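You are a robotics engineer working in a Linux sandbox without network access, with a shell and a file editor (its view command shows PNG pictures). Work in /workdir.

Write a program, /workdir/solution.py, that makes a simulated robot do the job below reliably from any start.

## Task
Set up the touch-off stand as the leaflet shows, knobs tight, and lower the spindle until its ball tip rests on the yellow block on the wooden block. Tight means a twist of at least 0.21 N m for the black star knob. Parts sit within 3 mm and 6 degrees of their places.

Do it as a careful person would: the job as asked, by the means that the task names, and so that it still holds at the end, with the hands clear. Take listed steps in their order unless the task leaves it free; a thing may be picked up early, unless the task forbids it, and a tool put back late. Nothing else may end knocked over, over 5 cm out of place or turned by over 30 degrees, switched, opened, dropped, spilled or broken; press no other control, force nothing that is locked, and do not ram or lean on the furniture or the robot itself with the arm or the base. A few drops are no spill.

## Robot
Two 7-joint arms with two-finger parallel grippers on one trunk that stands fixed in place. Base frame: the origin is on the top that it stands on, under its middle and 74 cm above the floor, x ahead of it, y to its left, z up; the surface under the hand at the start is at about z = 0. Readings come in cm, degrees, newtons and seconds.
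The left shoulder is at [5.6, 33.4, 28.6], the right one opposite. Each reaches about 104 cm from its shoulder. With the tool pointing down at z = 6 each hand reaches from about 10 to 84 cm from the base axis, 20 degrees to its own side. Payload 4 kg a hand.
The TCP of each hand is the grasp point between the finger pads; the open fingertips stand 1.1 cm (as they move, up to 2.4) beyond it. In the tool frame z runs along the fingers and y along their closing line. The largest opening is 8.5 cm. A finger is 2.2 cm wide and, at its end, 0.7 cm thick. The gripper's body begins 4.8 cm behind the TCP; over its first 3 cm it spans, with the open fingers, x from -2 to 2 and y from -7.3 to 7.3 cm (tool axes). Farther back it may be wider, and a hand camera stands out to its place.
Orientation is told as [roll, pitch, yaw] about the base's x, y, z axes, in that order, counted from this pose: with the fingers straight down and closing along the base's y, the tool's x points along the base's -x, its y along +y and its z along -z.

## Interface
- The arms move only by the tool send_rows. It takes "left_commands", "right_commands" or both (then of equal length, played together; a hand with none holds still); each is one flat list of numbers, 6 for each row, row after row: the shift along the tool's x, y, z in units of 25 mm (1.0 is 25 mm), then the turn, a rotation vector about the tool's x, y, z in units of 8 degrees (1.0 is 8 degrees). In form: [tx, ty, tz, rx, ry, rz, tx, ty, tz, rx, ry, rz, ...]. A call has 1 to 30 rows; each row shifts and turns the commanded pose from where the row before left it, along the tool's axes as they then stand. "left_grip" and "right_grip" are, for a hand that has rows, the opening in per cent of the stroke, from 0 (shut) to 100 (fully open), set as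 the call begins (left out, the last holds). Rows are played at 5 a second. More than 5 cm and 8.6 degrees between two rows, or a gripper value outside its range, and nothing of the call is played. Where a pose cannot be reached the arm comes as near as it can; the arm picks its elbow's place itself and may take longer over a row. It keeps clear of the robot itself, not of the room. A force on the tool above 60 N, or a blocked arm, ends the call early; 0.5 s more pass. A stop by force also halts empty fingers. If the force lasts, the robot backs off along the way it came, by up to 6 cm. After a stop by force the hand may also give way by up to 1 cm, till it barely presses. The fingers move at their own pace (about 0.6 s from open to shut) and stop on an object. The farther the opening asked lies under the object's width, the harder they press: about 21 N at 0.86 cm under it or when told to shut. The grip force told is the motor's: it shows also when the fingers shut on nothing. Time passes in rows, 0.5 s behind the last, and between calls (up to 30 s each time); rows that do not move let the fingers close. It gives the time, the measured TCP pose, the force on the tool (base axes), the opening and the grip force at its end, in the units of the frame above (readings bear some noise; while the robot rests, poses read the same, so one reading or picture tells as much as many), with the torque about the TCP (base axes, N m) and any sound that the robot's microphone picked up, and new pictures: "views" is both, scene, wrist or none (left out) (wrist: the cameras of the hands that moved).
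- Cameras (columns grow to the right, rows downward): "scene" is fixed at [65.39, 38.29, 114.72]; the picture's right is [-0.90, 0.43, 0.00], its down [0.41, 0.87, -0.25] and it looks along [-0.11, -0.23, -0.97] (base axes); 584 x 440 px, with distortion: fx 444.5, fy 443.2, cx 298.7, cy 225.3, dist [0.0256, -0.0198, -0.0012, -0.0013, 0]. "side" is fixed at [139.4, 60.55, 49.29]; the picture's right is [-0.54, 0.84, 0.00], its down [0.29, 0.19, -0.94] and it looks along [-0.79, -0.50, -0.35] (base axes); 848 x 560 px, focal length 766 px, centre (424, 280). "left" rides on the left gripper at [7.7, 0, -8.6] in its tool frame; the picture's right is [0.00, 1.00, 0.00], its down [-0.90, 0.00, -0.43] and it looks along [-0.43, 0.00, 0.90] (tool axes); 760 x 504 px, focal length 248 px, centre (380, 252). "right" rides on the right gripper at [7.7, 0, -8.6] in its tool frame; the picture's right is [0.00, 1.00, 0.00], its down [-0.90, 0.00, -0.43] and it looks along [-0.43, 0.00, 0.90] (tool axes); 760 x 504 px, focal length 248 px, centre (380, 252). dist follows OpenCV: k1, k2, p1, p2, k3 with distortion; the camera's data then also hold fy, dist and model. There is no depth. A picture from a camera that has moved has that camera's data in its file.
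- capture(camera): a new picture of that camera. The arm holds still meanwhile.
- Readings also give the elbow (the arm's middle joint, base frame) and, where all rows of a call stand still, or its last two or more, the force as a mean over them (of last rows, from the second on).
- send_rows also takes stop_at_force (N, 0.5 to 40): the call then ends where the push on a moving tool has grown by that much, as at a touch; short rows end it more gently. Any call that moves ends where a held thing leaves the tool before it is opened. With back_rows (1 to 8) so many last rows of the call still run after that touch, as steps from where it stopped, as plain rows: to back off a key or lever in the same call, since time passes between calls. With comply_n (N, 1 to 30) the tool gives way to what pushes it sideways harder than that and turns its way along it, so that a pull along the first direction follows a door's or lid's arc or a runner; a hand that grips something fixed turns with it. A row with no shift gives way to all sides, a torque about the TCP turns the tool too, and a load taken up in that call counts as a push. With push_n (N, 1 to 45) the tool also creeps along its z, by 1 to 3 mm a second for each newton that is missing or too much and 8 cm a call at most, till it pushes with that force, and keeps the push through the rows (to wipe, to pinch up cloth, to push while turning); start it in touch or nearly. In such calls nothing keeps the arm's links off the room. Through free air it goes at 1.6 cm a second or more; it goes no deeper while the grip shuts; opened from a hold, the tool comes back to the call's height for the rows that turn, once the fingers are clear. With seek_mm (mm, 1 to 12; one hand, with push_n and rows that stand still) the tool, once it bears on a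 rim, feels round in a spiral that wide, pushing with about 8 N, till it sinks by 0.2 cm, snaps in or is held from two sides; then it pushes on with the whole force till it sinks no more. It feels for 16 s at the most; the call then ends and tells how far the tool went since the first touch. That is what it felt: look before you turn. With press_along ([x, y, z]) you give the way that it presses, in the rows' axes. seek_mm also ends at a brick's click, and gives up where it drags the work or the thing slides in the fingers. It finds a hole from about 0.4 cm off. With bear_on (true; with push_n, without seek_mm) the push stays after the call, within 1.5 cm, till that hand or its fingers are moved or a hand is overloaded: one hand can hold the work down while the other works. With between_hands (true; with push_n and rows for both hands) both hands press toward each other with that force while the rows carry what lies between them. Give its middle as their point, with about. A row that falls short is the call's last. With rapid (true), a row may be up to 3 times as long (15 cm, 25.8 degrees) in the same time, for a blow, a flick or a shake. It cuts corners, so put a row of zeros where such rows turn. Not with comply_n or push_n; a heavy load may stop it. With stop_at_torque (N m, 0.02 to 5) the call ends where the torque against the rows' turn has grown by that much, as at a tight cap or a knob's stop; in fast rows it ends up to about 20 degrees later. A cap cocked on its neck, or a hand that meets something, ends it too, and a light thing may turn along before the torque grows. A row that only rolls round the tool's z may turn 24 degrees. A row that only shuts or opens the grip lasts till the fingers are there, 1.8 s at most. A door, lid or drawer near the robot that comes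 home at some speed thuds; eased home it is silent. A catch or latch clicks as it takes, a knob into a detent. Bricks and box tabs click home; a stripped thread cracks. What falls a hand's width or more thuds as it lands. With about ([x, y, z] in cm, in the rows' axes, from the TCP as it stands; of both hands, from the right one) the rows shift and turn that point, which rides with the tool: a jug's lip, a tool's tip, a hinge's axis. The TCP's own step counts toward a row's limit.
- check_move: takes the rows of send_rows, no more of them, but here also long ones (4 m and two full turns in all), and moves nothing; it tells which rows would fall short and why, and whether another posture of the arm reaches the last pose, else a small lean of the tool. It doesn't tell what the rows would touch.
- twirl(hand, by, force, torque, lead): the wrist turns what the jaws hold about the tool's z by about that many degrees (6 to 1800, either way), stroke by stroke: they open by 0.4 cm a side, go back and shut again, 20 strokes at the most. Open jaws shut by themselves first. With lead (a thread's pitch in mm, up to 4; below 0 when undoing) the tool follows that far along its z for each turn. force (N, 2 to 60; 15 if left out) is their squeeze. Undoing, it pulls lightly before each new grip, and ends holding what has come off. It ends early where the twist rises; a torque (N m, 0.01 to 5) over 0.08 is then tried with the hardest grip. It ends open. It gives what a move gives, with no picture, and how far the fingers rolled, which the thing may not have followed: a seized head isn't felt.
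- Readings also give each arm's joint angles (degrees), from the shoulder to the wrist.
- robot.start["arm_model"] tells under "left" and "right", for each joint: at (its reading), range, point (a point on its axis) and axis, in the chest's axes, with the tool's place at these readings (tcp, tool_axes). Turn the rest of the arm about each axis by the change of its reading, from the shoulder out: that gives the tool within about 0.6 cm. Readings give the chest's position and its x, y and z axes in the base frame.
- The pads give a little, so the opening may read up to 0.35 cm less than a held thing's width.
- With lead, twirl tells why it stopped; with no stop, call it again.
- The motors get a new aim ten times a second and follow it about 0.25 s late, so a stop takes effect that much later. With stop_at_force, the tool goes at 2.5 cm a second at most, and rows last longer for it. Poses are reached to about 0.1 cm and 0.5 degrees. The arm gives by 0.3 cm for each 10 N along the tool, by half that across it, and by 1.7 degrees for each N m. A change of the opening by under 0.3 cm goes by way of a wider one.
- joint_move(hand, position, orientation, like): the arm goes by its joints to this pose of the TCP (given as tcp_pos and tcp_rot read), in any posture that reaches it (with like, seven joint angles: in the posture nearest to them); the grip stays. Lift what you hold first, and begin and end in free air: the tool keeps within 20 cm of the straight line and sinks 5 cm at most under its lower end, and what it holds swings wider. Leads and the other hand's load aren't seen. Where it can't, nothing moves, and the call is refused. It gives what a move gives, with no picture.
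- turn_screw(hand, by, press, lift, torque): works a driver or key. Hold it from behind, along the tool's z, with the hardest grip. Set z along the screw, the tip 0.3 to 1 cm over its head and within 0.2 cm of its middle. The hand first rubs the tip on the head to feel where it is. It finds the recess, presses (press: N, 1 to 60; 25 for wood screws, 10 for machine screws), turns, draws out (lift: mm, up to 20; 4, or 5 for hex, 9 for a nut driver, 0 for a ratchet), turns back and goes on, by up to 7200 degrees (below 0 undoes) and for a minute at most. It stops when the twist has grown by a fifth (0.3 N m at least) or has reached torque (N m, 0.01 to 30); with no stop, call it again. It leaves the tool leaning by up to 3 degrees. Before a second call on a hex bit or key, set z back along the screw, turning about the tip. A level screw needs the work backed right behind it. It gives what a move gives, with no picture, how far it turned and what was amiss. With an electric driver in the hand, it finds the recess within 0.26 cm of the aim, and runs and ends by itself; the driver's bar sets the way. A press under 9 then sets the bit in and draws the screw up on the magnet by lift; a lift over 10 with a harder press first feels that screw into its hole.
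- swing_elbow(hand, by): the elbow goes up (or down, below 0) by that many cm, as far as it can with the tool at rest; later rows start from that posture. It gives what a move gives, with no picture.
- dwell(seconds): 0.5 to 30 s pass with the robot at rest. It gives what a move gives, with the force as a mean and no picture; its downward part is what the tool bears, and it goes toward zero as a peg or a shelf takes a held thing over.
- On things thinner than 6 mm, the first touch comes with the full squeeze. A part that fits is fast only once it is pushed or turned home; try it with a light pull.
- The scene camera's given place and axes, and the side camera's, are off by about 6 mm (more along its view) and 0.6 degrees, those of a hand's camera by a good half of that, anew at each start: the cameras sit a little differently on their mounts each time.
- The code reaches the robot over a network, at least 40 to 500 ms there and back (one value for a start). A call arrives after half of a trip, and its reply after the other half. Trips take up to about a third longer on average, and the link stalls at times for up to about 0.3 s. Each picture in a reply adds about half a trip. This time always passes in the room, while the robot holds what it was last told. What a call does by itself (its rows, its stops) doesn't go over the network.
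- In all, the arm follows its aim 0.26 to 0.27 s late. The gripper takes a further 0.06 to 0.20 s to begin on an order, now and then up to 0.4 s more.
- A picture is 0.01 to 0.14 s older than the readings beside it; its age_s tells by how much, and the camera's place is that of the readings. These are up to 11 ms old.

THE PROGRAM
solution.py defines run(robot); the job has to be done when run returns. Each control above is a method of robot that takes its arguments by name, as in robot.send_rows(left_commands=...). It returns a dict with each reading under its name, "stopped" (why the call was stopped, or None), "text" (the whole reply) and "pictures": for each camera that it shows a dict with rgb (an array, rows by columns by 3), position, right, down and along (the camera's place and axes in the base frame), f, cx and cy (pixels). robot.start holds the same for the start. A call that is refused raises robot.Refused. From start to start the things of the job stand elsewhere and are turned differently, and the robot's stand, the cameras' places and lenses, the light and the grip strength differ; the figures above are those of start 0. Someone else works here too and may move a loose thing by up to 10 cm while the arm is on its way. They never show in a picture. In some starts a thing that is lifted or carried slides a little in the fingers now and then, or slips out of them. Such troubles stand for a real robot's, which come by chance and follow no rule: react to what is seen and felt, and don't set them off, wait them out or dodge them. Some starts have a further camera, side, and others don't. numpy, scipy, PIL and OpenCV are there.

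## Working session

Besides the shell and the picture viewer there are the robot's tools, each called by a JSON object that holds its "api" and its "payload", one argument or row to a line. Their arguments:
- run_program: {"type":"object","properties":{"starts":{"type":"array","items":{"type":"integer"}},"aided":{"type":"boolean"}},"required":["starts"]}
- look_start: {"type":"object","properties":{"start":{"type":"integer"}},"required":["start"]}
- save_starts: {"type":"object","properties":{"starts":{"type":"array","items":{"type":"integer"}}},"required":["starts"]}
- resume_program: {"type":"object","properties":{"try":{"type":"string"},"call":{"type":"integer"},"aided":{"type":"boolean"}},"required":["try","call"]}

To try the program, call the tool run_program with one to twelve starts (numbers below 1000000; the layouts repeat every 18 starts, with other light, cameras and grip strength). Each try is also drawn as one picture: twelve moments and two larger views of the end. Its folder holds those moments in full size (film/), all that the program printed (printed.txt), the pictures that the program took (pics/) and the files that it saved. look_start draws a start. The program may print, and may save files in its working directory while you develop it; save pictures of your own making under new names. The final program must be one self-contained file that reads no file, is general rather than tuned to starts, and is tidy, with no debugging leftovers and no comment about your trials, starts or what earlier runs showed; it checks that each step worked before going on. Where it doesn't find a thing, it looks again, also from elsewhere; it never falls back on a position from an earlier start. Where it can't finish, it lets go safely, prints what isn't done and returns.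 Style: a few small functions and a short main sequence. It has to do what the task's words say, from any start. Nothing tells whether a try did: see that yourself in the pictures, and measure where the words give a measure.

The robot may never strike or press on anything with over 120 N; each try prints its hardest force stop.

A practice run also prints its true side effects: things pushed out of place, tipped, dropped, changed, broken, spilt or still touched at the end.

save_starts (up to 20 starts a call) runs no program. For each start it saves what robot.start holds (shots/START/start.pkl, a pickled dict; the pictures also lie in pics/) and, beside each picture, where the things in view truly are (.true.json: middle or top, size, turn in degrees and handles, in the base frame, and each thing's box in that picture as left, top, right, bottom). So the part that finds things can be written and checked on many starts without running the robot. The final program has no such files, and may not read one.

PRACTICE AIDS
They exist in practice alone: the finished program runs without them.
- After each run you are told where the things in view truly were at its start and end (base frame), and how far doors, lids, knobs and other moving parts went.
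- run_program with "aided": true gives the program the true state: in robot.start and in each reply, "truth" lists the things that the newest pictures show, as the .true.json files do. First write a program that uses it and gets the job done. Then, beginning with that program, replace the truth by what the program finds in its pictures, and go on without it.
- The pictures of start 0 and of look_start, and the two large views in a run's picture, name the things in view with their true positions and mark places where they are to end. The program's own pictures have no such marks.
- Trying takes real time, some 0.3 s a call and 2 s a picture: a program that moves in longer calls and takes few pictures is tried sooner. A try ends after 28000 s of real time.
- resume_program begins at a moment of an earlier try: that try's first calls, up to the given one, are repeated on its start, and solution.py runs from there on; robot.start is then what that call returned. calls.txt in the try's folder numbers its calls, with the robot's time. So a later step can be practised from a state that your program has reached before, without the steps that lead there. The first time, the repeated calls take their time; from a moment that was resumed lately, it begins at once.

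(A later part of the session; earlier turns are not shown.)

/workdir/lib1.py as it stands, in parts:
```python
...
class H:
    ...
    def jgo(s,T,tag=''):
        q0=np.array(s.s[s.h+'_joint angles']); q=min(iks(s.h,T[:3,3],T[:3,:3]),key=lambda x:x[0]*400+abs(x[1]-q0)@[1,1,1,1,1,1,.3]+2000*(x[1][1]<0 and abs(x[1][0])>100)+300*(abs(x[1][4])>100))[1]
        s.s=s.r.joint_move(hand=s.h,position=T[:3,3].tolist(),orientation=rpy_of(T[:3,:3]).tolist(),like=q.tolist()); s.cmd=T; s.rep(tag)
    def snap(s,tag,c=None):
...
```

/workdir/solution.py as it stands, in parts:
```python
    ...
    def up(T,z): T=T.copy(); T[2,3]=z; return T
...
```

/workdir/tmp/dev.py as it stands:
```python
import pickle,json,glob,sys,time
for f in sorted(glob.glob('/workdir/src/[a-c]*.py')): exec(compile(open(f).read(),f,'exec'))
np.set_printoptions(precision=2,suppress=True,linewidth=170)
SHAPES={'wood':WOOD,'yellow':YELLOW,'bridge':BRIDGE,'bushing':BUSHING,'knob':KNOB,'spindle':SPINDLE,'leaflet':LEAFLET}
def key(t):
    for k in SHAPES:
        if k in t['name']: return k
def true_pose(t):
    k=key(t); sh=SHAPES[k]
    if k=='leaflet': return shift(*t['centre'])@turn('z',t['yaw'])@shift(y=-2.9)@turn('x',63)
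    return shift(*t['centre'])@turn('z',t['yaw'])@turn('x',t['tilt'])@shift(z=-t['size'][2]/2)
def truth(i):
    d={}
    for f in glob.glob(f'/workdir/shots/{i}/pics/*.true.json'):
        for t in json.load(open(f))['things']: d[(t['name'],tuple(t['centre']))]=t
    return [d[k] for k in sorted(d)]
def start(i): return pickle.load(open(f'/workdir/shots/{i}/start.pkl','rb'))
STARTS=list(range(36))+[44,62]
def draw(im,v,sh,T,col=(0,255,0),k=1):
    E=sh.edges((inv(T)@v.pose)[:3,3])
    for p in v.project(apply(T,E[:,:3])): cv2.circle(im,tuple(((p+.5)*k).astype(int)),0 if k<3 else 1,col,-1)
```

```bash
cd /workdir; cat > src/a_geom.py <<'E'
"""Set up the touch-off stand as its leaflet shows.

Every thing has a model that is matched to the pictures by colour and then by its edges. Grips and arm postures are
chosen against these models. Lengths are in cm and angles in degrees; a pose is a 4 x 4 matrix in the base frame.
"""
import itertools
import warnings
from dataclasses import dataclass, field

import cv2
import numpy as np
from numpy.linalg import inv, norm
from scipy.spatial.transform import Rotation

BOTH = (-1, 1)
RANDOM = np.random.default_rng(0)


class Trouble(Exception):
    """A step did not go as planned."""


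# ---------------------------------------------------------------- poses and shapes


def shift(x=0.0, y=0.0, z=0.0):
    """Translations; the arguments may be arrays."""
    offset = np.stack(np.broadcast_arrays(x, y, z), -1)
    pose = np.tile(np.eye(4), offset.shape[:-1] + (1, 1))
    pose[..., :3, 3] = offset
    return pose


def turn(axis, angle):
    """Rotations about 'x', 'y' or 'z'; the angle may be an array."""
    angle = np.radians(angle)
    i, j = {"x": (1, 2), "y": (2, 0), "z": (0, 1)}[axis]
    pose = np.tile(np.eye(4), np.shape(angle) + (1, 1))
    pose[..., i, i] = pose[..., j, j] = np.cos(angle)
    pose[..., j, i], pose[..., i, j] = np.sin(angle), -np.sin(angle)
    return pose


def motion(step):
    """The poses of steps, each a shift and a rotation vector."""
    pose = shift(*step[..., :3].T)
    pose[..., :3, :3] = Rotation.from_rotvec(step[..., 3:], degrees=True).as_matrix()
    return pose


def step_of(pose):
    return np.concatenate([pose[..., :3, 3], Rotation.from_matrix(pose[..., :3, :3]).as_rotvec(degrees=True)], -1)


def apply(pose, points):
    return points @ np.swapaxes(pose[..., :3, :3], -1, -2) + pose[..., None, :3, 3]


def unit(v):
    return v / np.maximum(norm(v, axis=-1, keepdims=True), 1e-9)


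def tilt(z):
    """How far a unit vector with this upward part leans from straight up."""
    return np.degrees(np.arccos(np.clip(z, -1, 1)))


def grid(*ranges):
    return np.stack(np.meshgrid(*ranges, indexing="ij"), -1).reshape(-1, len(ranges)).astype(float)


def slab(colour, z0, z1, a, b=None, r=None, x=0.0, y=0.0):
    """An upright prism with half sizes a, b and corner radius r; with a alone, a cylinder."""
    return colour, (x, y, z0, z1, a, a if b is None else b, a if r is None else r)


def outline(a, b, r, spacing):
    """Evenly spaced points and outward normals round a rounded rectangle."""
    angle = np.radians(np.r_[np.arange(0.01, 360, 4.999), 360.01])
    normal = np.c_[np.cos(angle), np.sin(angle)]
    point = np.sign(normal) * [a - r, b - r] + r * normal
    run = np.r_[0, np.cumsum(norm(np.diff(point, axis=0), axis=1))]
    at = np.linspace(0, run[-1], max(8, int(run[-1] / spacing)), endpoint=False)
    point = np.c_[np.interp(at, run, point[:, 0]), np.interp(at, run, point[:, 1])]
    return point, unit(point - np.clip(point, [r - a, r - b], [a - r, b - r]))


class Shape:
    """A solid made of prisms, painted in their order. A 'hole' is cut out; an 'any' prism has no set look."""

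    def __init__(self, *slabs):
        self.colours = np.array([colour for colour, _ in slabs])
        self.prisms = np.array([sizes for _, sizes in slabs], np.float32)
        self.hollow, self.painted = self.colours == "hole", ~np.isin(self.colours, ("hole", "any"))
        x, y, z0, z1, a, b, _ = self.prisms[~self.hollow].T
        self.low, self.high = np.min([x - a, y - b, z0], 1), np.max([x + a, y + b, z1], 1)
        self.middle, self.radius = (self.low + self.high) / 2, norm(self.high - self.low) / 2
        self.spacing = 0.1 + self.radius / 60
        ends = np.array([np.vstack([self.rim(prism, z) for z in prism[2:4]]) for prism in self.prisms] + [None], object)[:-1]
        self.hulls = [rims[:, :3] for rims in ends[~self.hollow]]
        self.points = np.vstack(self.hulls)
        self.rims = np.vstack([np.zeros((0, 6)), *ends[self.colours != "any"]])
        self.rims = self.rims[abs(self.distance(self.rims[:, :3])) < 0.006]

    def distances(self, points):
        """Signed distance of points from each prism."""
        x, y, z0, z1, a, b, r = self.prisms.T
        px, py, pz = np.moveaxis(points.astype(np.float32), -1, 0)[..., None]
        dx, dy, dz = abs(px - x) - (a - r), abs(py - y) - (b - r), np.maximum(z0 - pz, pz - z1)
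        side = np.sqrt(np.maximum(dx, 0) ** 2 + np.maximum(dy, 0) ** 2) + np.minimum(np.maximum(dx, dy), 0) - r
        return np.sqrt(np.maximum(side, 0) ** 2 + np.maximum(dz, 0) ** 2) + np.minimum(np.maximum(side, dz), 0)

    def distance(self, points):
        each = self.distances(points)
        return np.maximum(each[..., ~self.hollow].min(-1), -each[..., self.hollow].min(-1, initial=1e3))

    def rim(self, prism, z):
        """Points and tangents round a prism's end, or round a hole's mouth."""
        x, y, _, _, a, b, r = prism
        z = np.clip(z, self.low[2], self.high[2])
        point, normal = outline(a, b, r, self.spacing)
        return np.c_[point + [x, y], np.full(len(point), z), -normal[:, 1], normal[:, 0], np.zeros(len(point))]

    def edges(self, eye):
        """Points and tangents of the rims and side contours that can be seen from the eye."""
        rows = [self.rims]
        for (x, y, z0, z1, a, b, r), side in itertools.product(self.prisms[self.painted], BOTH):
            corner = np.zeros(2)
            for _ in range(2):
                ray = eye[:2] - [x, y] - corner
                angle = np.arctan2(ray[1], ray[0]) + side * np.arccos(min(1, r / norm(ray)))
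                normal = np.array([np.cos(angle), np.sin(angle)])
                corner = np.sign(normal) * [a - r, b - r]
            heights = np.arange(z0 + self.spacing / 2, z1, self.spacing)
            rows.append(np.reshape([(*(corner + r * normal + [x, y]), z, 0, 0, 1) for z in heights], (-1, 6)))
        rows = np.vstack(rows)
        sight = rows[:, None, :3] + unit(eye - rows[:, None, :3]) * np.geomspace(0.1, self.radius, 16)[:, None]
        return rows[self.distance(sight).min(1) > -0.012]

    def cast(self, eyes, count):
        """Rays from each eye at and around the shape: a point on each, and its colour ('around' for a near miss)."""
        pad = 0.5 + self.radius / 12
        spread = np.arange(count)[:, None] * [0.8192, 0.6710, 0.5497] % 1
        aims = self.low - pad + spread * (self.high - self.low + 2 * pad)
        rays = unit(aims - eyes[:, None])
        points = aims - rays * (((aims - self.middle) * rays).sum(-1, keepdims=True) + self.radius)
        nearest = np.inf
        for _ in range(20):
            gap = np.clip(self.distance(points), 0, self.radius)
            points, nearest = points + rays * gap[..., None], np.minimum(nearest, gap)
        touched = (self.distances(points) < 0.06) & ~self.hollow
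        colours = self.colours[len(self.colours) - 1 - touched[..., ::-1].argmax(-1)]
        hit = nearest < 0.05
        return np.where(hit[..., None], points, aims), np.where(hit, colours, np.where(nearest > 0.07, "around", "any"))

    def moved(self, pose, axes, steps):
        """The pose after steps along and about the axes of another pose, laid through the shape's middle."""
        pivot = axes.copy()
        pivot[:3, 3] = apply(pose, self.middle[None])[0]
        return pivot @ motion(steps) @ inv(pivot) @ pose


E
cat > src/b_models.py <<'E'
# ---------------------------------------------------------------- the things of the job

PLATE_TOP, PIN_X, POST_X, POST_TOP = 1.4, 4.7, 8.8, 11.75
STAND = Shape(
    slab("plate", 0, PLATE_TOP, 13.5, 6, 0.2),
    slab("yellow", PLATE_TOP - 0.02, PLATE_TOP + 0.003, 6.05, 0.7, 0.02, y=-4.95),
    *[slab("white", PLATE_TOP - 0.02, PLATE_TOP, 0.43, x=12.3 * i, y=4.8 * j) for i in BOTH for j in BOTH],
    *[slab("any", PLATE_TOP, PLATE_TOP + 1.3, 0.42, x=PIN_X * i) for i in BOTH],
    *[slab("cream", PLATE_TOP, POST_TOP, 1.2, x=POST_X * i) for i in BOTH],
    *[slab("steel", POST_TOP, POST_TOP + 1.2, 0.59, x=POST_X * i) for i in BOTH],
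    *[slab("steel", POST_TOP, POST_TOP + 2.55, 0.35, x=POST_X * i) for i in BOTH])
HOLDER = Shape(slab("white", 0, 0.6, 4.15, 3, 0.3), slab("white", 0.6, 8, 2.65), slab("hole", 1, 10, 1.95))
LEAFLET = Shape(slab("white", -0.2, 0, 21, 15, 0.02))
WOOD = Shape(slab("wood", 0, 3.6, 6, 2.7, 0.2), slab("steel", 3.6, 4.1, 5.98, 2.68, 0.2),
             slab("wood", 3.5, 3.6, 3.08, 2.08, 0.05), slab("hole", 3.6, 6, 3.08, 2.08, 0.05),
             *[slab("hole", -2, 6, 0.48, x=PIN_X * i) for i in BOTH])
YELLOW = Shape(slab("yellow", 0, 1.73, 3, 2, 0.6), slab("any", 1.7, 2.39, 2.6, 1.6, 0.45),
               slab("yellow", 2.38, 2.4, 2.6, 1.6, 0.45), slab("black", 2.38, 2.4, 2.15, 1.2, 0.5),
               slab("yellow", 2.38, 2.4, 1.92, 0.97, 0.3))
BRIDGE = Shape(slab("blue", 0, 1.6, 10.28, 2.68, 0.2), slab("hole", -2, 4, 2.2),
               *[slab("hole", -2, 4, 0.66, x=POST_X * i) for i in BOTH])
BUSHING = Shape(slab("yellow", 0, 2.2, 2.13), slab("yellow", 2.2, 3.1, 2.52), slab("hole", -2, 5, 1.88),
                slab("hole", 2.95, 5, 2.04))
KNOB = Shape(slab("yellow", 0, 1.3, 0.9), slab("black", 1.3, 2.37, 1.38),
             *[slab("black", 1.3, 2.37, 0.44, x=x, y=y) for x, y in 1.18 * turn("z", range(0, 360, 60))[:, :2, 0]])
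SPINDLE = Shape(slab("red", 0.05, 0.58, 0.3), slab("any", 0.5, 2.2, 0.1), slab("black", 2.2, 3.25, 0.81),
                slab("any", 3.25, 4.2, 1.25), slab("steel", 4.2, 11.17, 1.8), slab("red", 9.8, 10.58, 1.82),
                slab("black", 11.17, 12.72, 1.81))


def resting(shape, *turns):
    """Poses of the shape, turned in these ways, that lie on the plane z = 0 with its middle over the origin."""
    return np.array([shift(*-apply(way, shape.middle[None])[0, :2], -apply(way, shape.points)[:, 2].min()) @ way
                     for way in turns])


E
cat > src/c_view.py <<'E'
# ---------------------------------------------------------------- seeing

# The hue, saturation and log brightness (against the table's) between which each colour lies.
COLOURS = {"table": (-175, -125, 0.14, 0.32, -3, 3), "blue": (110, 165, 0.25, 3, -3, 3),
           "yellow": (-100, -63, 0.36, 3, -3, 3), "wood": (-54, -25, 0.3, 0.9, -3, 3), "red": (-18, 8, 0.45, 3, -3, 3),
           "plate": (-22, 10, 0.13, 0.33, -3, 3), "cream": (-88, -58, 0.16, 0.29, -0.5, 3),
           "steel": (-180, 180, 0, 0.1, -3, 3), "black": (-180, 180, 0, 0.1, -4, -0.1),
           "white": (-180, 180, 0, 0.13, 0, 3)}
GREY = np.array([0.17, 0.1, 0], np.float32)  # a neutral tone against the table's green


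class View:
    """A picture with its camera. Pixels that show the robot's balls (rows of x, y, z, radius) are left out."""

    def __init__(self, picture, mount, balls):
        self.pose = np.eye(4)
        self.pose[:3] = np.transpose([picture[key] for key in ("right", "down", "along", "position")])
        self.pose = self.pose @ mount
        self.focal = np.array([picture["f"], picture.get("fy", picture["f"])])
        self.centre = np.array([picture["cx"], picture["cy"]]) - 0.5
        rgb = np.ascontiguousarray(picture["rgb"][..., :3], np.uint8)
        if "dist" in picture:
            lens = np.vstack([np.c_[np.diag(self.focal), self.centre], [0, 0, 1]])
            rgb = cv2.undistort(rgb, lens, np.array(picture["dist"], float))
        self.rgb = cv2.GaussianBlur(rgb.astype(np.float32), (0, 0), 0.6)
        self.clear = cv2.copyMakeBorder(np.ones_like(rgb[4:-4, 4:-4, 0]), 4, 4, 4, 4, cv2.BORDER_CONSTANT)
        ring = outline(1, 1, 1, 0.5)[0]
        for *centre, radius in balls:
            ray = unit(centre - self.pose[:3, 3])
            across = unit(np.cross(ray, self.pose[:3, 0] + 0.01))
            self.cover(self.clear, centre + (radius * 1.1 + 0.1) * ring @ [across, np.cross(ray, across)])
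        self.likeness = self.sort_colours()

    def sort_colours(self):
        """For each colour, how much each pixel is like it. The greenest large part of the table is the standard."""
        red, green, blue = np.moveaxis(np.log(self.rgb + 4), 2, 0)
        tone = np.dstack([red - green, blue - green, green])
        at = self.pixels(grid(range(6, 90, 2), range(-42, 42, 2), [0]))
        sample = tone[at][self.clear[at] > 0]
        if len(sample) < 60:
            sample = np.array([[-0.14, -0.15, 4.75]], np.float32)
        greenness = sample[:, :2].sum(1)
        tone -= np.median(sample[abs(greenness - np.quantile(greenness, 0.25, method="lower")) < 0.07], 0) + GREY
        u, v, light = np.moveaxis(tone, 2, 0)
        hue, strength = np.degrees(np.arctan2(v, u)), np.hypot(u, v)
        return {colour: np.clip(1 - abs(hue - hue.clip(h0, h1)) * strength / 3.5 - abs(light - light.clip(l0, l1)) / 0.35
                                - abs(strength - strength.clip(s0, s1)) / (0.05 + s0 / 4), 0, 1)
                for colour, (h0, h1, s0, s1, l0, l1) in COLOURS.items()}

    def cover(self, mask, points):
        """Blank the outline of these points in a mask."""
        points = points[apply(inv(self.pose), points)[:, 2] > 1]
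        if len(points) > 2:
            cv2.fillConvexPoly(mask, cv2.convexHull(self.project(points).round().astype(np.int32)), 0)

    def project(self, points, mount=np.eye(4)):
        seen = apply(inv(self.pose @ mount), points)
        at = seen[..., :2] / np.maximum(seen[..., 2:], 0.5) * self.focal + self.centre
        return np.where(seen[..., 2:] > 0.5, at, -99)

    def pixels(self, points):
        """Row and column of each point; those outside the picture fall on its blanked border."""
        at = np.clip(self.project(points) + 0.5, 0, np.array(self.clear.shape[::-1]) - 1).astype(int)
        return at[..., 1], at[..., 0]

    def match(self, shape, pose, mount, reach):
        """Edge points of the shape, the nearest strong edge within reach (cm) across each, and that direction."""
        edges = shape.edges((inv(pose) @ self.pose @ mount)[:3, 3])
        at = self.project(apply(pose, edges[:, :3]), mount)
        across = unit(self.project(apply(pose, edges[:, :3] + 0.02 * edges[:, 3:]), mount) - at)[:, ::-1] * [1, -1]
        reach = max(1.6, reach * self.focal[0] / norm(pose[:3, 3] - self.pose[:3, 3]))
        steps = np.arange(-reach - 1, reach + 1.01, 1 / 3)
        line = (at[:, None] + across[:, None] * steps[:, None]).astype(np.float32)
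        shown = cv2.remap(self.clear, line, None, cv2.INTER_NEAREST).all(1)
        colours = cv2.remap(self.rgb, line, None, cv2.INTER_CUBIC)
        slope = norm(colours[:, 4:] - colours[:, :-4], axis=2)
        before, here, after = slope[:, :-2], slope[:, 1:-1], slope[:, 2:]
        merit = here * (here > before) * (here >= after) * (here > 5) * np.exp(-(steps[3:-3] / reach) ** 2)
        offset = steps[3:-3] + (before - after) / np.minimum(6 * (before - 2 * here + after), -1e-6)
        offset = offset[np.arange(len(at)), merit.argmax(1)]
        good = shown & (merit.max(1) > 0)
        return edges[good, :3], (at + across * offset[:, None])[good], across[good], reach, shown.sum()


class Pattern:
    """Scores poses of a shape, from -1 to 1, by the colours that a view shows on and around it."""

    def __init__(self, shape, view, mask):
        self.shape, self.view = shape, view
        colours, like = sorted(set(shape.colours[shape.painted])), view.likeness
        self.labels = np.array(colours + ["around"])
        around = 0.5 + 0.5 * like["table"] - 1.5 * np.max([like[colour] for colour in colours], 0)
        self.evidence = np.array([like[colour] - like["table"] for colour in colours] + [around]) * mask

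    def scores(self, poses, count=240):
        """Scores for rows of poses; each row is taken to show the side that its first pose shows."""
        points, colours = self.shape.cast((inv(poses[:, 0]) @ self.view.pose)[:, :3, 3], count)
        member = colours[..., None] == self.labels
        weight = (member / np.sqrt(member.sum(1, keepdims=True) + 8)).sum(2)
        inside, around = weight * ~member[..., -1], weight * member[..., -1]
        weight = 0.65 * inside / (inside.sum(1, keepdims=True) + 1e-9) + 0.35 * around / around.sum(1, keepdims=True)
        seen = self.evidence[(member.argmax(2)[:, None], *self.view.pixels(apply(poses, points[:, None])))]
        return (seen * weight[:, None]).sum(2)

    def settle(self, pose, slack, axes=np.eye(4)):
        """The best pose within about slack along and about the axes, and its score."""
        for scale in (1, 0.5, 0.25, 0.12):
            steps = np.vstack([np.zeros(6), RANDOM.normal(size=(300, 6)) * slack * scale])
            scores = self.scores(self.shape.moved(pose, axes, steps)[None], 600)[0]
            pose = self.shape.moved(pose, axes, steps[np.argsort(-scores)[:5]].mean(0))
        return pose, scores.max()

    def search(self, colour, rests, low, high, count):
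        """Scores and poses at the places that show most of the colour, on the level from corner low to corner high."""
        step, size = 0.5, float(np.sort(self.shape.high - self.shape.low)[1])
        xs, ys = (np.arange(low[k], high[k], step) for k in (0, 1))
        spots = grid(xs, ys, [low[2] + apply(rests[0], self.shape.middle[None])[0, 2] * (colour != "plate")])
        shown = np.maximum(self.evidence[(list(self.labels).index(colour), *self.view.pixels(spots))], 0)
        shown = cv2.GaussianBlur(shown.reshape(len(xs), len(ys)), (0, 0), size / 3 / step).ravel()
        ways = (turn("z", range(0, 360, 15))[:, None] @ rests).reshape(-1, 4, 4)
        reach = self.shape.radius / 2
        offsets = np.vstack([[0, 0], grid(*[np.linspace(-reach, reach, 8)] * 2)])
        for _ in range(count):
            if shown.max() < 0.12:
                return
            spot = spots[shown.argmax(), :2]
            shown[norm(spots[:, :2] - spot, axis=1) < self.shape.radius * 0.9 + 0.5] = 0
            poses = shift(*(spot + offsets).T, low[2]) @ ways[:, None]
            scores = self.scores(poses).reshape(-1, len(rests), len(offsets))
            for k in np.flatnonzero(scores.max((0, 2)) > max(0.15, scores.max() - 0.12)):
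                yaw, at = np.unravel_index(scores[:, k].argmax(), scores[:, k].shape)
                pose, score = self.settle(poses[yaw * len(rests) + k, at], np.array([reach / 4] * 2 + [0, 0, 0, 7]))
                yield score - 0.03 * (k > 0), pose


def fit(shape, pose, views, slack, axes=np.eye(4), mount_slack=(0,) * 6, reach=0.3):
    """Fit a pose, and perhaps the camera's mount, to the edges in the views.

    slack says how far the shape may shift along and turn about the axes. Returns the pose, the change of the mount
    and the share of the edges that were met."""
    slack, x = np.r_[slack, mount_slack], np.zeros(12)
    free = np.flatnonzero(slack)

    def placed(x):
        return shape.moved(pose, axes, x[:6] * slack[:6]), motion(x[6:] * slack[6:])

    def misses(x):
        body, mount = placed(x)
        return np.concatenate([((view.project(apply(body, points), mount) - at) * across).sum(1)
                               for view, (points, at, across, _, _) in zip(views, matches)])

    for reach in np.geomspace(reach, 0.08, 7):
        matches = [view.match(shape, *placed(x), reach) for view in views]
        width = np.concatenate([np.full(len(match[0]), match[3] / 3) for match in matches])
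        for _ in range(3):
            miss = misses(x)
            rate = np.transpose([(misses(x + 1e-4 * np.eye(12)[k]) - miss) / 1e-4 for k in free])
            weight = 0.05 / (width ** 2 + miss ** 2)
            x[free] -= np.linalg.solve(rate.T * weight @ rate + np.eye(len(free)), rate.T @ (weight * miss) + x[free])
    return *placed(x), (abs(misses(x)) < 0.8).sum() / (sum(match[4] for match in matches) + 10)


E
cat > tmp/t6.py <<'E'
exec(open('/workdir/tmp/dev.py').read())
ims=[]
PAL={'table':(0,110,0),'blue':(255,80,0),'yellow':(0,230,255),'wood':(30,100,200),'red':(0,0,255),'plate':(150,60,150),'cream':(170,230,255),'steel':(130,130,130),'black':(40,40,40),'white':(255,255,255)}
for i,c in [(0,'scene'),(9,'scene'),(22,'left'),(31,'right'),(8,'side'),(14,'right')]:
    t0=time.time(); v=View(start(i)['pictures'][c],np.eye(4),[]); print(time.time()-t0)
    im=np.zeros(v.rgb.shape); im[:]=(255,255,0)
    for k in PAL: m=v.likeness[k][...,None]; im=im*(1-m)+m*PAL[k]
    ims.append(np.hstack([cv2.resize(x.astype(np.uint8),(480,330),interpolation=cv2.INTER_AREA) for x in (v.rgb[...,::-1],im)]))
cv2.imwrite('/workdir/tmp/a.png',np.vstack([np.hstack(ims[k:k+2]) for k in (0,2,4)]))
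E
python tmp/t6.py
```

```text
0.0977330207824707
0.09276652336120605
0.12295198440551758
0.14122748374938965
0.15227603912353516
0.12339401245117188
```

View /workdir/tmp/a.png

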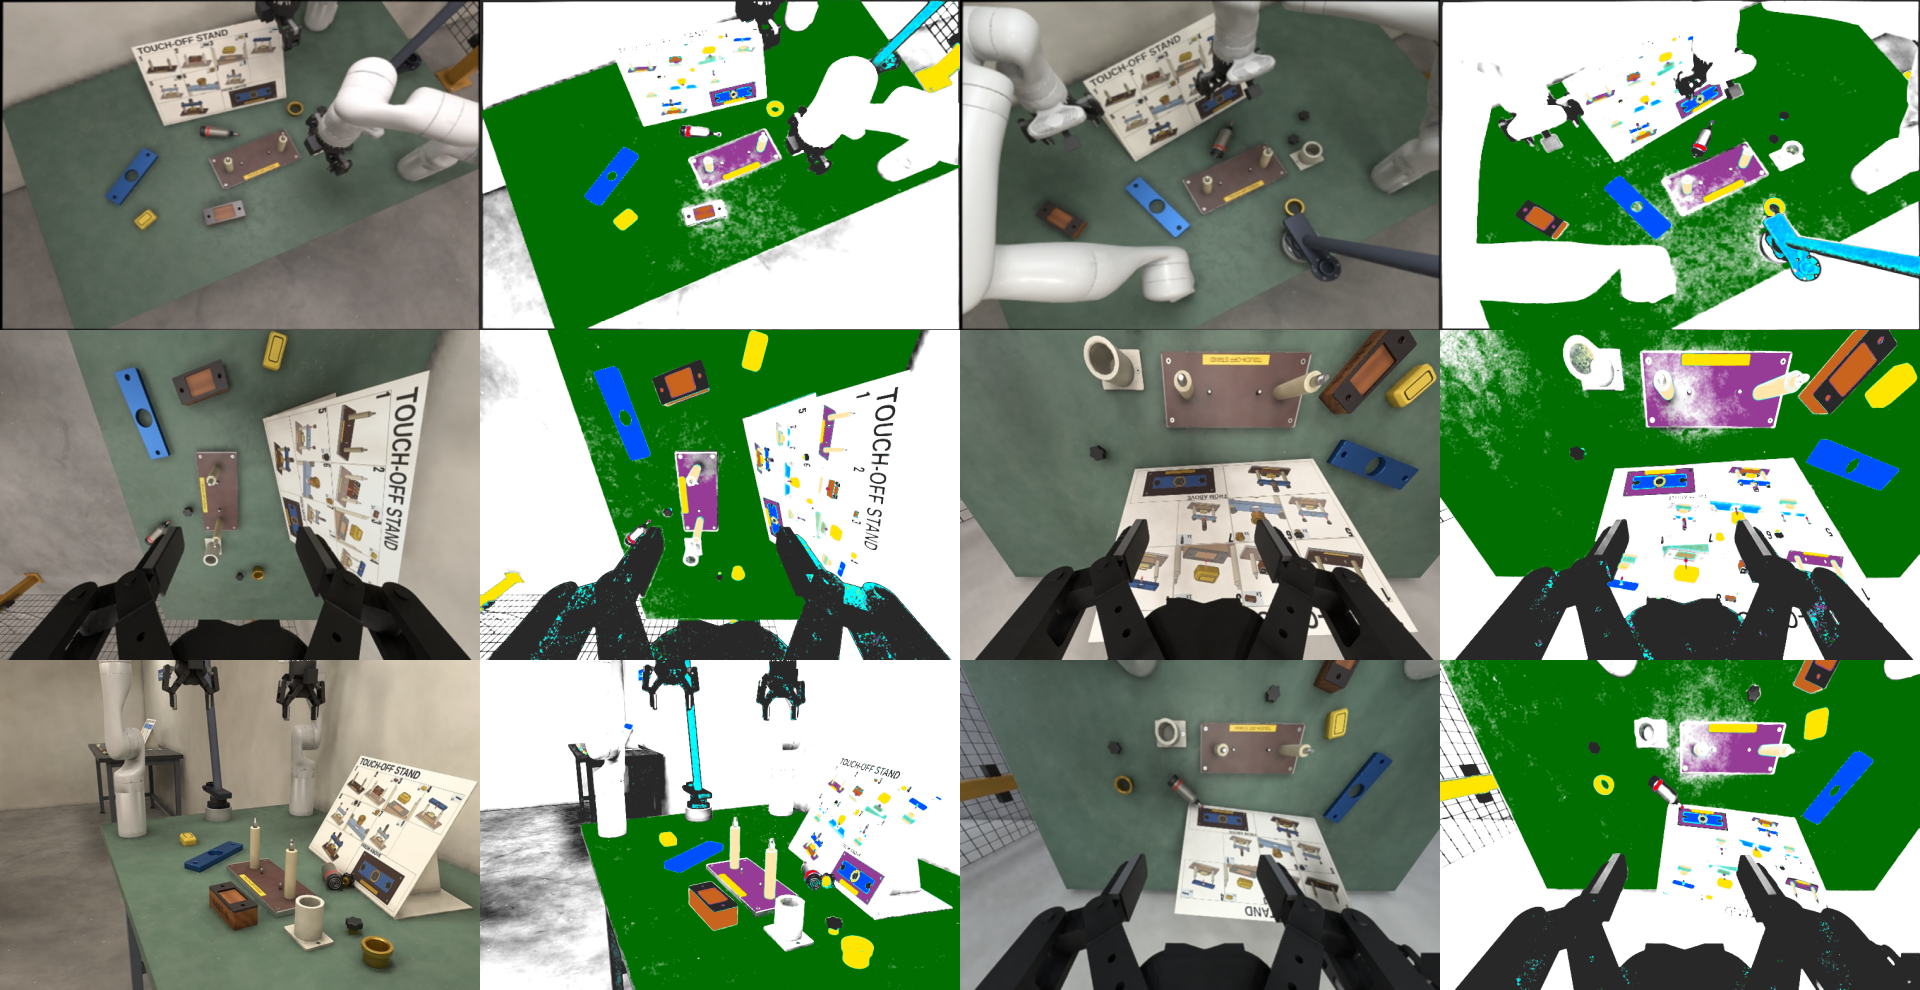

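```bash
cd /workdir; sed -i 's/"table": (-175, -125, 0.14, 0.32/"table": (-175, -125, 0.115, 0.32/; s/"steel": (-180, 180, 0, 0.1,/"steel": (-180, 180, 0, 0.09,/; s/"plate": (-22, 10, 0.13,/"plate": (-22, 10, 0.11,/' src/c_view.py
cat > src/b_models.py <<'E'
# ---------------------------------------------------------------- the things of the job

PLATE_TOP, PIN_X, POST_X, POST_TOP = 1.4, 4.7, 8.8, 11.75
STAND = Shape(
    slab("plate", 0, PLATE_TOP, 13.5, 6, 0.2),
    slab("yellow", PLATE_TOP - 0.02, PLATE_TOP + 0.003, 6.05, 0.7, 0.02, y=-4.95),
    *[slab("white", PLATE_TOP - 0.02, PLATE_TOP, 0.43, x=12.3 * i, y=4.8 * j) for i in BOTH for j in BOTH],
    *[slab("any", PLATE_TOP, PLATE_TOP + 1.3, 0.42, x=PIN_X * i) for i in BOTH],
    *[slab("cream", PLATE_TOP, POST_TOP, 1.2, x=POST_X * i) for i in BOTH],
    *[slab("steel", POST_TOP, POST_TOP + 1.2, 0.59, x=POST_X * i) for i in BOTH],
    *[slab("steel", POST_TOP, POST_TOP + 2.55, 0.35, x=POST_X * i) for i in BOTH])
HOLDER = Shape(slab("white", 0, 0.6, 4.15, 3, 0.3), slab("white", 0.6, 8, 2.65), slab("hole", 1, 10, 1.95))
LEAFLET = Shape(slab("white", -0.2, 0, 21, 15, 0.02))
EASEL = Shape(slab("any", 0, 1, 21, 10, 0.5, y=3), slab("any", 0, 20, 19, 3, 0.5, y=4))
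WOOD = Shape(slab("wood", 0, 3.6, 6, 2.7, 0.2), slab("steel", 3.6, 4.1, 5.98, 2.68, 0.2),
             slab("wood", 3.5, 3.6, 3.08, 2.08, 0.05), slab("hole", 3.6, 6, 3.08, 2.08, 0.05),
             *[slab("hole", -2, 6, 0.48, x=PIN_X * i) for i in BOTH])
YELLOW = Shape(slab("yellow", 0, 1.73, 3, 2, 0.6), slab("any", 1.7, 2.39, 2.6, 1.6, 0.45),
               slab("yellow", 2.38, 2.4, 2.6, 1.6, 0.45), slab("black", 2.38, 2.4, 2.15, 1.2, 0.5),
               slab("yellow", 2.38, 2.4, 1.92, 0.97, 0.3))
BRIDGE = Shape(slab("blue", 0, 1.6, 10.28, 2.68, 0.2), slab("hole", -2, 4, 2.2),
               *[slab("hole", -2, 4, 0.66, x=POST_X * i) for i in BOTH])
BUSHING = Shape(slab("yellow", 0, 2.2, 2.13), slab("yellow", 2.2, 3.1, 2.52), slab("hole", -2, 5, 1.88),
                slab("hole", 2.95, 5, 2.04))
KNOB = Shape(slab("yellow", 0, 1.3, 0.9), slab("black", 1.3, 2.37, 1.38),
             *[slab("black", 1.3, 2.37, 0.44, x=x, y=y) for x, y in 1.18 * turn("z", range(0, 360, 60))[:, :2, 0]])
SPINDLE = Shape(slab("red", 0.05, 0.58, 0.3), slab("any", 0.5, 2.2, 0.1), slab("black", 2.2, 3.25, 0.81),
                slab("any", 3.25, 4.2, 1.25), slab("steel", 4.2, 11.17, 1.8), slab("red", 9.8, 10.58, 1.82),
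                slab("black", 11.17, 12.72, 1.81))


def resting(shape, *turns):
    """Poses of the shape, turned in these ways, that lie on the plane z = 0 with its middle over the origin."""
    return np.array([shift(*-apply(way, shape.middle[None])[0, :2], -apply(way, shape.points)[:, 2].min()) @ way
                     for way in turns])


E
cat > tmp/t7.py <<'E'
exec(open('/workdir/tmp/dev.py').read())
I=np.eye(4)
res={}
for i in range(18):
    out=[]
    for cam,pic in start(i)['pictures'].items():
        v=View(pic,I,[]); t0=time.time()
        c=list(Pattern(STAND,v,v.clear).search('plate',resting(STAND,I),[0,-45,0],[80,45,0],2))
        if not c: continue
        s,P=max(c,key=lambda x:x[0]); t1=time.time()
        P2,_,sh=fit(STAND,P,[v],[1,1,.7,1,1,3],reach=.6)
        H=None
        if s>.5:
            Hp,hs=Pattern(HOLDER,v,v.clear).settle(P2@shift(21.5,-3.5),np.array([2,2,0,0,0,10]))
            Hp,_,hsh=fit(HOLDER,Hp,[v],[1,1,.1,0,0,10],reach=.5); H=step_of(inv(P2)@Hp)[[0,1,5]],round(hs,2),round(hsh,2)
        print(i,cam,round(s,2),step_of(P2)[[0,1,2,5]],round(sh,2),round(t1-t0,2),H)
E
python tmp/t7.py
```

```text
0 scene 0.81 [ 48.11   9.32   0.52 178.83] 0.78 0.86 (array([26.16,  1.4 , 24.15]), np.float64(0.43), np.float64(0.4))
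0 right 0.73 [ 50.2    9.6   -0.05 179.77] 0.72 0.69 (array([21.54, -3.71,  0.14]), np.float64(0.72), np.float64(0.57))
0 left 0.74 [ 49.45   9.81  -0.46 179.92] 0.8 0.65 (array([21.61, -3.56, -0.21]), np.float64(0.76), np.float64(0.52))
0 side 0.65 [ 49.01   9.42   0.05 179.74] 0.84 0.72 (array([21.77, -3.47,  0.06]), np.float64(0.79), np.float64(0.71))
1 scene 0.45 [ 49.41   9.22   0.23 179.56] 0.59 0.45 None
1 right 0.72 [  50.21    9.38    0.15 -179.65] 0.83 0.78 (array([21.6 , -3.5 ,  0.24]), np.float64(0.58), np.float64(0.56))
1 left 0.66 [  49.8     9.44   -0.12 -179.88] 0.77 0.82 (array([21.6 , -3.43,  0.25]), np.float64(0.79), np.float64(0.46))
1 side 0.54 [ 49.45   9.4    0.03 179.86] 0.77 0.61 (array([21.68, -3.46, -0.37]), np.float64(0.78), np.float64(0.67))
2 scene 0.63 [  50.39    9.85    0.35 -179.82] 0.87 0.87 (array([21.38, -3.54,  0.13]), np.float64(0.79), np.float64(0.71))
2 right 0.61 [ 49.82   9.39   0.11 179.91] 0.71 0.71 (array([21.54, -3.68, -1.75]), np.float64(0.69), np.float64(0.51))
2 left 0.74 [  50.31    9.85   -0.36 -179.91] 0.88 0.71 (array([21.58, -3.44, -4.33]), np.float64(0.78), np.float64(0.48))
2 side 0.71 [ 48.72   9.15   0.02 179.72] 0.76 0.88 (array([21.35, -3.55,  0.41]), np.float64(0.78), np.float64(0.75))
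3 scene 0.77 [60.26 -9.86  0.34 -0.  ] 0.83 0.72 (array([21.57, -3.63,  0.15]), np.float64(0.72), np.float64(0.66))
3 right 0.44 [60.45 -9.64 -0.   -0.02] 0.7 0.92 None
3 left 0.51 [  60.09   -9.85   -0.41 -179.42] 0.64 0.75 (array([28.75, -3.61, 14.75]), np.float64(-0.08), np.float64(0.13))
3 side 0.52 [59.55 -9.4  -0.05 -0.09] 0.77 0.77 (array([21.39, -3.41,  0.98]), np.float64(0.79), np.float64(0.68))
4 scene 0.82 [ 60.38 -10.17  -0.71   0.17] 0.81 0.75 (array([21.6 , -3.58,  0.14]), np.float64(0.62), np.float64(0.69))
4 right 0.62 [60.56 -9.03 -0.23  0.23] 0.72 0.52 (array([21.  , -2.56,  8.44]), np.float64(0.2), np.float64(0.24))
4 left 0.76 [60.31 -9.95 -0.6  -0.23] 0.79 0.76 (array([21.54, -3.51,  1.07]), np.float64(0.68), np.float64(0.74))
4 side 0.73 [58.4  -9.38 -0.05  0.4 ] 0.65 0.7 (array([22.06, -3.66,  0.44]), np.float64(0.77), np.float64(0.64))
5 scene 0.84 [ 51.25 -10.07  -0.34   0.09] 0.84 0.72 (array([21.52, -3.65,  0.44]), np.float64(0.68), np.float64(0.78))
5 right 0.6 [49.75 -9.62 -0.41 -0.34] 0.66 0.8 (array([21.46, -3.46,  0.88]), np.float64(0.77), np.float64(0.74))
5 left 0.8 [50.32 -9.77  0.14 -0.16] 0.88 0.89 (array([21.56, -3.57, -0.02]), np.float64(0.6), np.float64(0.55))
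5 side 0.67 [49.51 -8.82  0.31  0.43] 0.85 0.49 (array([21.58, -3.59,  0.27]), np.float64(0.84), np.float64(0.62))
6 scene 0.82 [59.23 -8.11  0.12 -0.41] 0.84 0.72 (array([21.62, -3.4 ,  0.82]), np.float64(0.8), np.float64(0.66))
6 right 0.43 [59.66 -9.6  -0.12 -0.03] 0.75 0.76 None
6 left 0.67 [60.31 -9.13 -0.2   0.36] 0.73 0.69 (array([21.68, -3.61,  0.19]), np.float64(0.73), np.float64(0.67))
6 side 0.62 [60.84 -9.38 -0.41 -0.45] 0.82 0.76 (array([21.35, -3.42,  0.1 ]), np.float64(0.78), np.float64(0.6))
7 scene 0.81 [ 50.59  10.51  -0.39 179.73] 0.82 0.84 (array([25.84, -5.09, 16.31]), np.float64(0.45), np.float64(0.43))
7 right 0.63 [ 49.67   9.5    0.25 179.9 ] 0.66 0.71 (array([21.63, -3.54, -0.35]), np.float64(0.69), np.float64(0.53))
7 left 0.71 [ 49.91   9.46  -0.03 179.74] 0.77 0.88 (array([21.61, -3.4 ,  0.45]), np.float64(0.61), np.float64(0.57))
7 side 0.61 [ 50.     9.7   -0.03 179.62] 0.76 0.6 (array([21.41, -3.59, -1.34]), np.float64(0.77), np.float64(0.68))
8 scene 0.83 [59.66 -9.4  -0.33 -0.69] 0.85 0.75 (array([21.53, -3.42,  0.09]), np.float64(0.79), np.float64(0.66))
8 right 0.77 [61.02 -9.32 -0.29 -0.4 ] 0.77 0.77 (array([21.82, -3.51, -0.58]), np.float64(0.78), np.float64(0.73))
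8 left 0.39 [60.06 -8.88 -0.16  0.09] 0.63 0.56 None
8 side 0.73 [59.88 -9.73 -0.38 -0.13] 0.83 0.54 (array([21.4 , -3.44, -0.26]), np.float64(0.83), np.float64(0.62))
9 scene 0.8 [ 24.55   4.84   0.5  -90.69] 0.82 0.74 (array([21.17, -3.62, -0.68]), np.float64(0.81), np.float64(0.75))
9 right 0.8 [ 25.36   5.07   0.03 -90.37] 0.91 0.55 (array([21.64, -3.56, -0.14]), np.float64(0.76), np.float64(0.72))
9 left 0.68 [ 25.56   5.    -0.57 -90.06] 0.87 0.75 (array([15.79, -2.63, -3.07]), np.float64(0.27), np.float64(0.25))
9 side 0.69 [ 24.6    4.35   0.33 -90.35] 0.77 0.79 (array([18.24, -4.2 , -8.94]), np.float64(0.36), np.float64(0.52))
10 scene 0.81 [  50.47    9.56    0.11 -179.49] 0.83 0.7 (array([21.31, -3.74, -4.77]), np.float64(0.57), np.float64(0.66))
10 right 0.73 [  49.74    9.88    0.55 -179.86] 0.85 0.74 (array([21.64, -3.49,  0.19]), np.float64(0.52), np.float64(0.53))
10 left 0.73 [ 50.31   9.    -0.14 179.81] 0.62 0.79 (array([21.74, -3.58,  0.23]), np.float64(0.75), np.float64(0.68))
10 side 0.68 [ 50.21   9.84  -0.72 179.87] 0.86 0.81 (array([21.4 , -3.56, -0.07]), np.float64(0.79), np.float64(0.73))
11 scene 0.84 [ 25.55 -14.49  -0.17 -90.38] 0.8 0.91 (array([21.06, -3.63,  0.26]), np.float64(0.78), np.float64(0.75))
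11 right 0.3 [ 25.11 -14.52  -0.08 -89.87] 0.74 0.62 None
11 left 0.49 [ 26.42 -14.94  -0.33 -89.68] 0.81 0.68 None
11 side 0.63 [ 25.22 -14.01  -0.   -90.39] 0.82 0.78 (array([20.31, -4.36, 18.91]), np.float64(0.41), np.float64(0.44))
12 scene 0.69 [ 49.84   9.     0.25 179.77] 0.83 0.71 (array([21.33, -3.63,  0.46]), np.float64(0.78), np.float64(0.71))
12 right 0.64 [ 49.87   9.4   -0.07 179.66] 0.63 0.72 (array([21.82, -3.48,  0.6 ]), np.float64(0.69), np.float64(0.65))
12 left 0.8 [  50.33    9.69   -0.26 -179.77] 0.88 0.7 (array([21.35, -3.98, -9.01]), np.float64(0.32), np.float64(0.61))
12 side 0.65 [50.46 10.06  0.06  0.13] 0.78 0.76 (array([20.2 ,  2.26,  3.14]), np.float64(-0.0), np.float64(0.18))
13 scene 0.83 [ 25.34  10.71  -0.39 -90.01] 0.86 0.75 (array([21.54, -3.59, -0.28]), np.float64(0.77), np.float64(0.66))
13 right 0.82 [ 25.42   9.66   0.13 -90.21] 0.86 0.8 (array([21.66, -3.59, -0.48]), np.float64(0.78), np.float64(0.64))
13 left 0.52 [ 26.13  10.15  -0.46 -88.35] 0.64 0.97 (array([21.52,  0.96, -3.61]), np.float64(0.02), np.float64(0.07))
14 scene 0.8 [ 26.19  -4.71   0.38 -90.24] 0.84 0.7 (array([21.35, -3.57, -0.65]), np.float64(0.8), np.float64(0.68))
14 right 0.78 [ 25.68  -4.76   0.24 -90.39] 0.87 0.88 (array([21.56, -3.52,  0.5 ]), np.float64(0.76), np.float64(0.6))
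14 side 0.43 [ 25.38  -4.22  -0.4  -90.02] 0.84 0.52 None
15 scene 0.69 [ 26.23   4.71  -0.02 -90.53] 0.82 0.7 (array([21.08, -3.56,  0.68]), np.float64(0.79), np.float64(0.79))
15 right 0.43 [ 25.45   5.18  -0.14 -89.97] 0.72 0.49 None
15 left 0.45 [ 24.9    5.23   0.21 -89.96] 0.79 0.68 None
15 side 0.75 [ 25.     4.63  -0.07 -90.02] 0.93 0.74 (array([21.68, -3.56, -1.02]), np.float64(0.59), np.float64(0.39))
16 scene 0.77 [ 59.31 -10.62   0.61   0.38] 0.84 0.74 (array([21.53, -3.49, -0.16]), np.float64(0.75), np.float64(0.58))
16 right 0.5 [60.72 -9.04 -0.25 -0.87] 0.68 0.7 (array([21.58, -3.32,  0.37]), np.float64(0.8), np.float64(0.72))
16 left 0.43 [ 60.24  -9.12  -0.4  179.85] 0.54 0.8 None
16 side 0.54 [ 59.52 -10.25  -0.32   0.06] 0.86 0.54 (array([21.48, -3.47,  1.36]), np.float64(0.83), np.float64(0.53))
17 scene 0.78 [ 40.66  10.78   0.1  179.31] 0.87 0.71 (array([21.2 , -3.58,  0.12]), np.float64(0.77), np.float64(0.76))
17 right 0.76 [  40.01    9.08   -0.03 -179.84] 0.88 0.74 (array([21.62, -3.56,  0.7 ]), np.float64(0.47), np.float64(0.57))
17 left 0.57 [ 39.74   9.38   0.09 179.88] 0.92 0.98 (array([21.07, -4.85,  5.65]), np.float64(0.0), np.float64(0.0))
17 side 0.66 [ 39.49   8.84  -0.09 179.51] 0.73 0.75 (array([21.37, -3.57, -1.23]), np.float64(0.81), np.float64(0.63))
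```

```bash
cd /workdir; cat > tmp/t8.py <<'E'
exec(open('/workdir/tmp/dev.py').read())
M=motion(np.array([0.086,0.031,-0.184,0.532,0.067,0.014]))
L=[t for t in truth(3) if key(t)=='leaflet'][0]; print(L)
V=[View(p,M,[(x,y,z,r) for (x,y,z),r in zip(apply(np.block([[np.array([p['right'],p['down'],p['along'],p['position']]).T],[np.array([[0,0,0,1]])]]),np.array([[0,6,9],[5,4,10],[-5,4,10],[8,6,8],[-8,6,8]])),(3,3,3,3,3))]) for tag,cam,p,rd,tr in pickle.load(open('/workdir/runs/003_start3/log.pkl','rb')) if cam=='right']
P0=true_pose(L)
for a,b in [(21,14.85),(21,15.2),(21.3,15.2),(20.7,14.6),(21.5,15.5)]:
    sh=Shape(slab("white", -0.2, 0, a, b, 0.02))
    P,_,s=fit(sh,P0,V,[1,2,2,4,1,3],reach=1.5)
    print(a,b,round(s,2),step_of(inv(shift(*L['centre'][:2])@turn('z',L['yaw']))@P), apply(P,np.array([[0,-b,0],[0,b,0]]))[:,2])
ims=[start(i)['pictures']['side']['rgb'][100:,:,::-1] for i in (8,11,0,13)]
cv2.imwrite('/workdir/tmp/a.png',np.vstack([np.hstack(ims[:2]),np.hstack(ims[2:])]))
E
python tmp/t8.py
```

```text
{'name': 'touch-off leaflet', 'centre': [58.9, 16.6, 13.3], 'size': [42.0, 19.3, 26.5], 'yaw': 2.0, 'tilt': 0, 'foot_top_z': [0.0, 26.5], 'box': [363, 184, 531, 452]}
21 14.85 0.93 [ 0.01 -2.18 13.47 59.93  0.26  0.46] [ 0.61 26.32]
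21 15.2 0.93 [ 0.   -2.   13.77 59.91  0.24  0.47] [ 0.61 26.92]
21.3 15.2 0.85 [ 0.34 -1.71 13.51 58.76  0.79  0.38] [ 0.52 26.51]
20.7 14.6 0.86 [-0.23 -2.69 13.48 61.57  0.02  0.48] [ 0.64 26.32]
21.5 15.5 0.82 [ 0.55 -1.58 13.76 58.95  0.88  0.37] [ 0.48 27.04]
```

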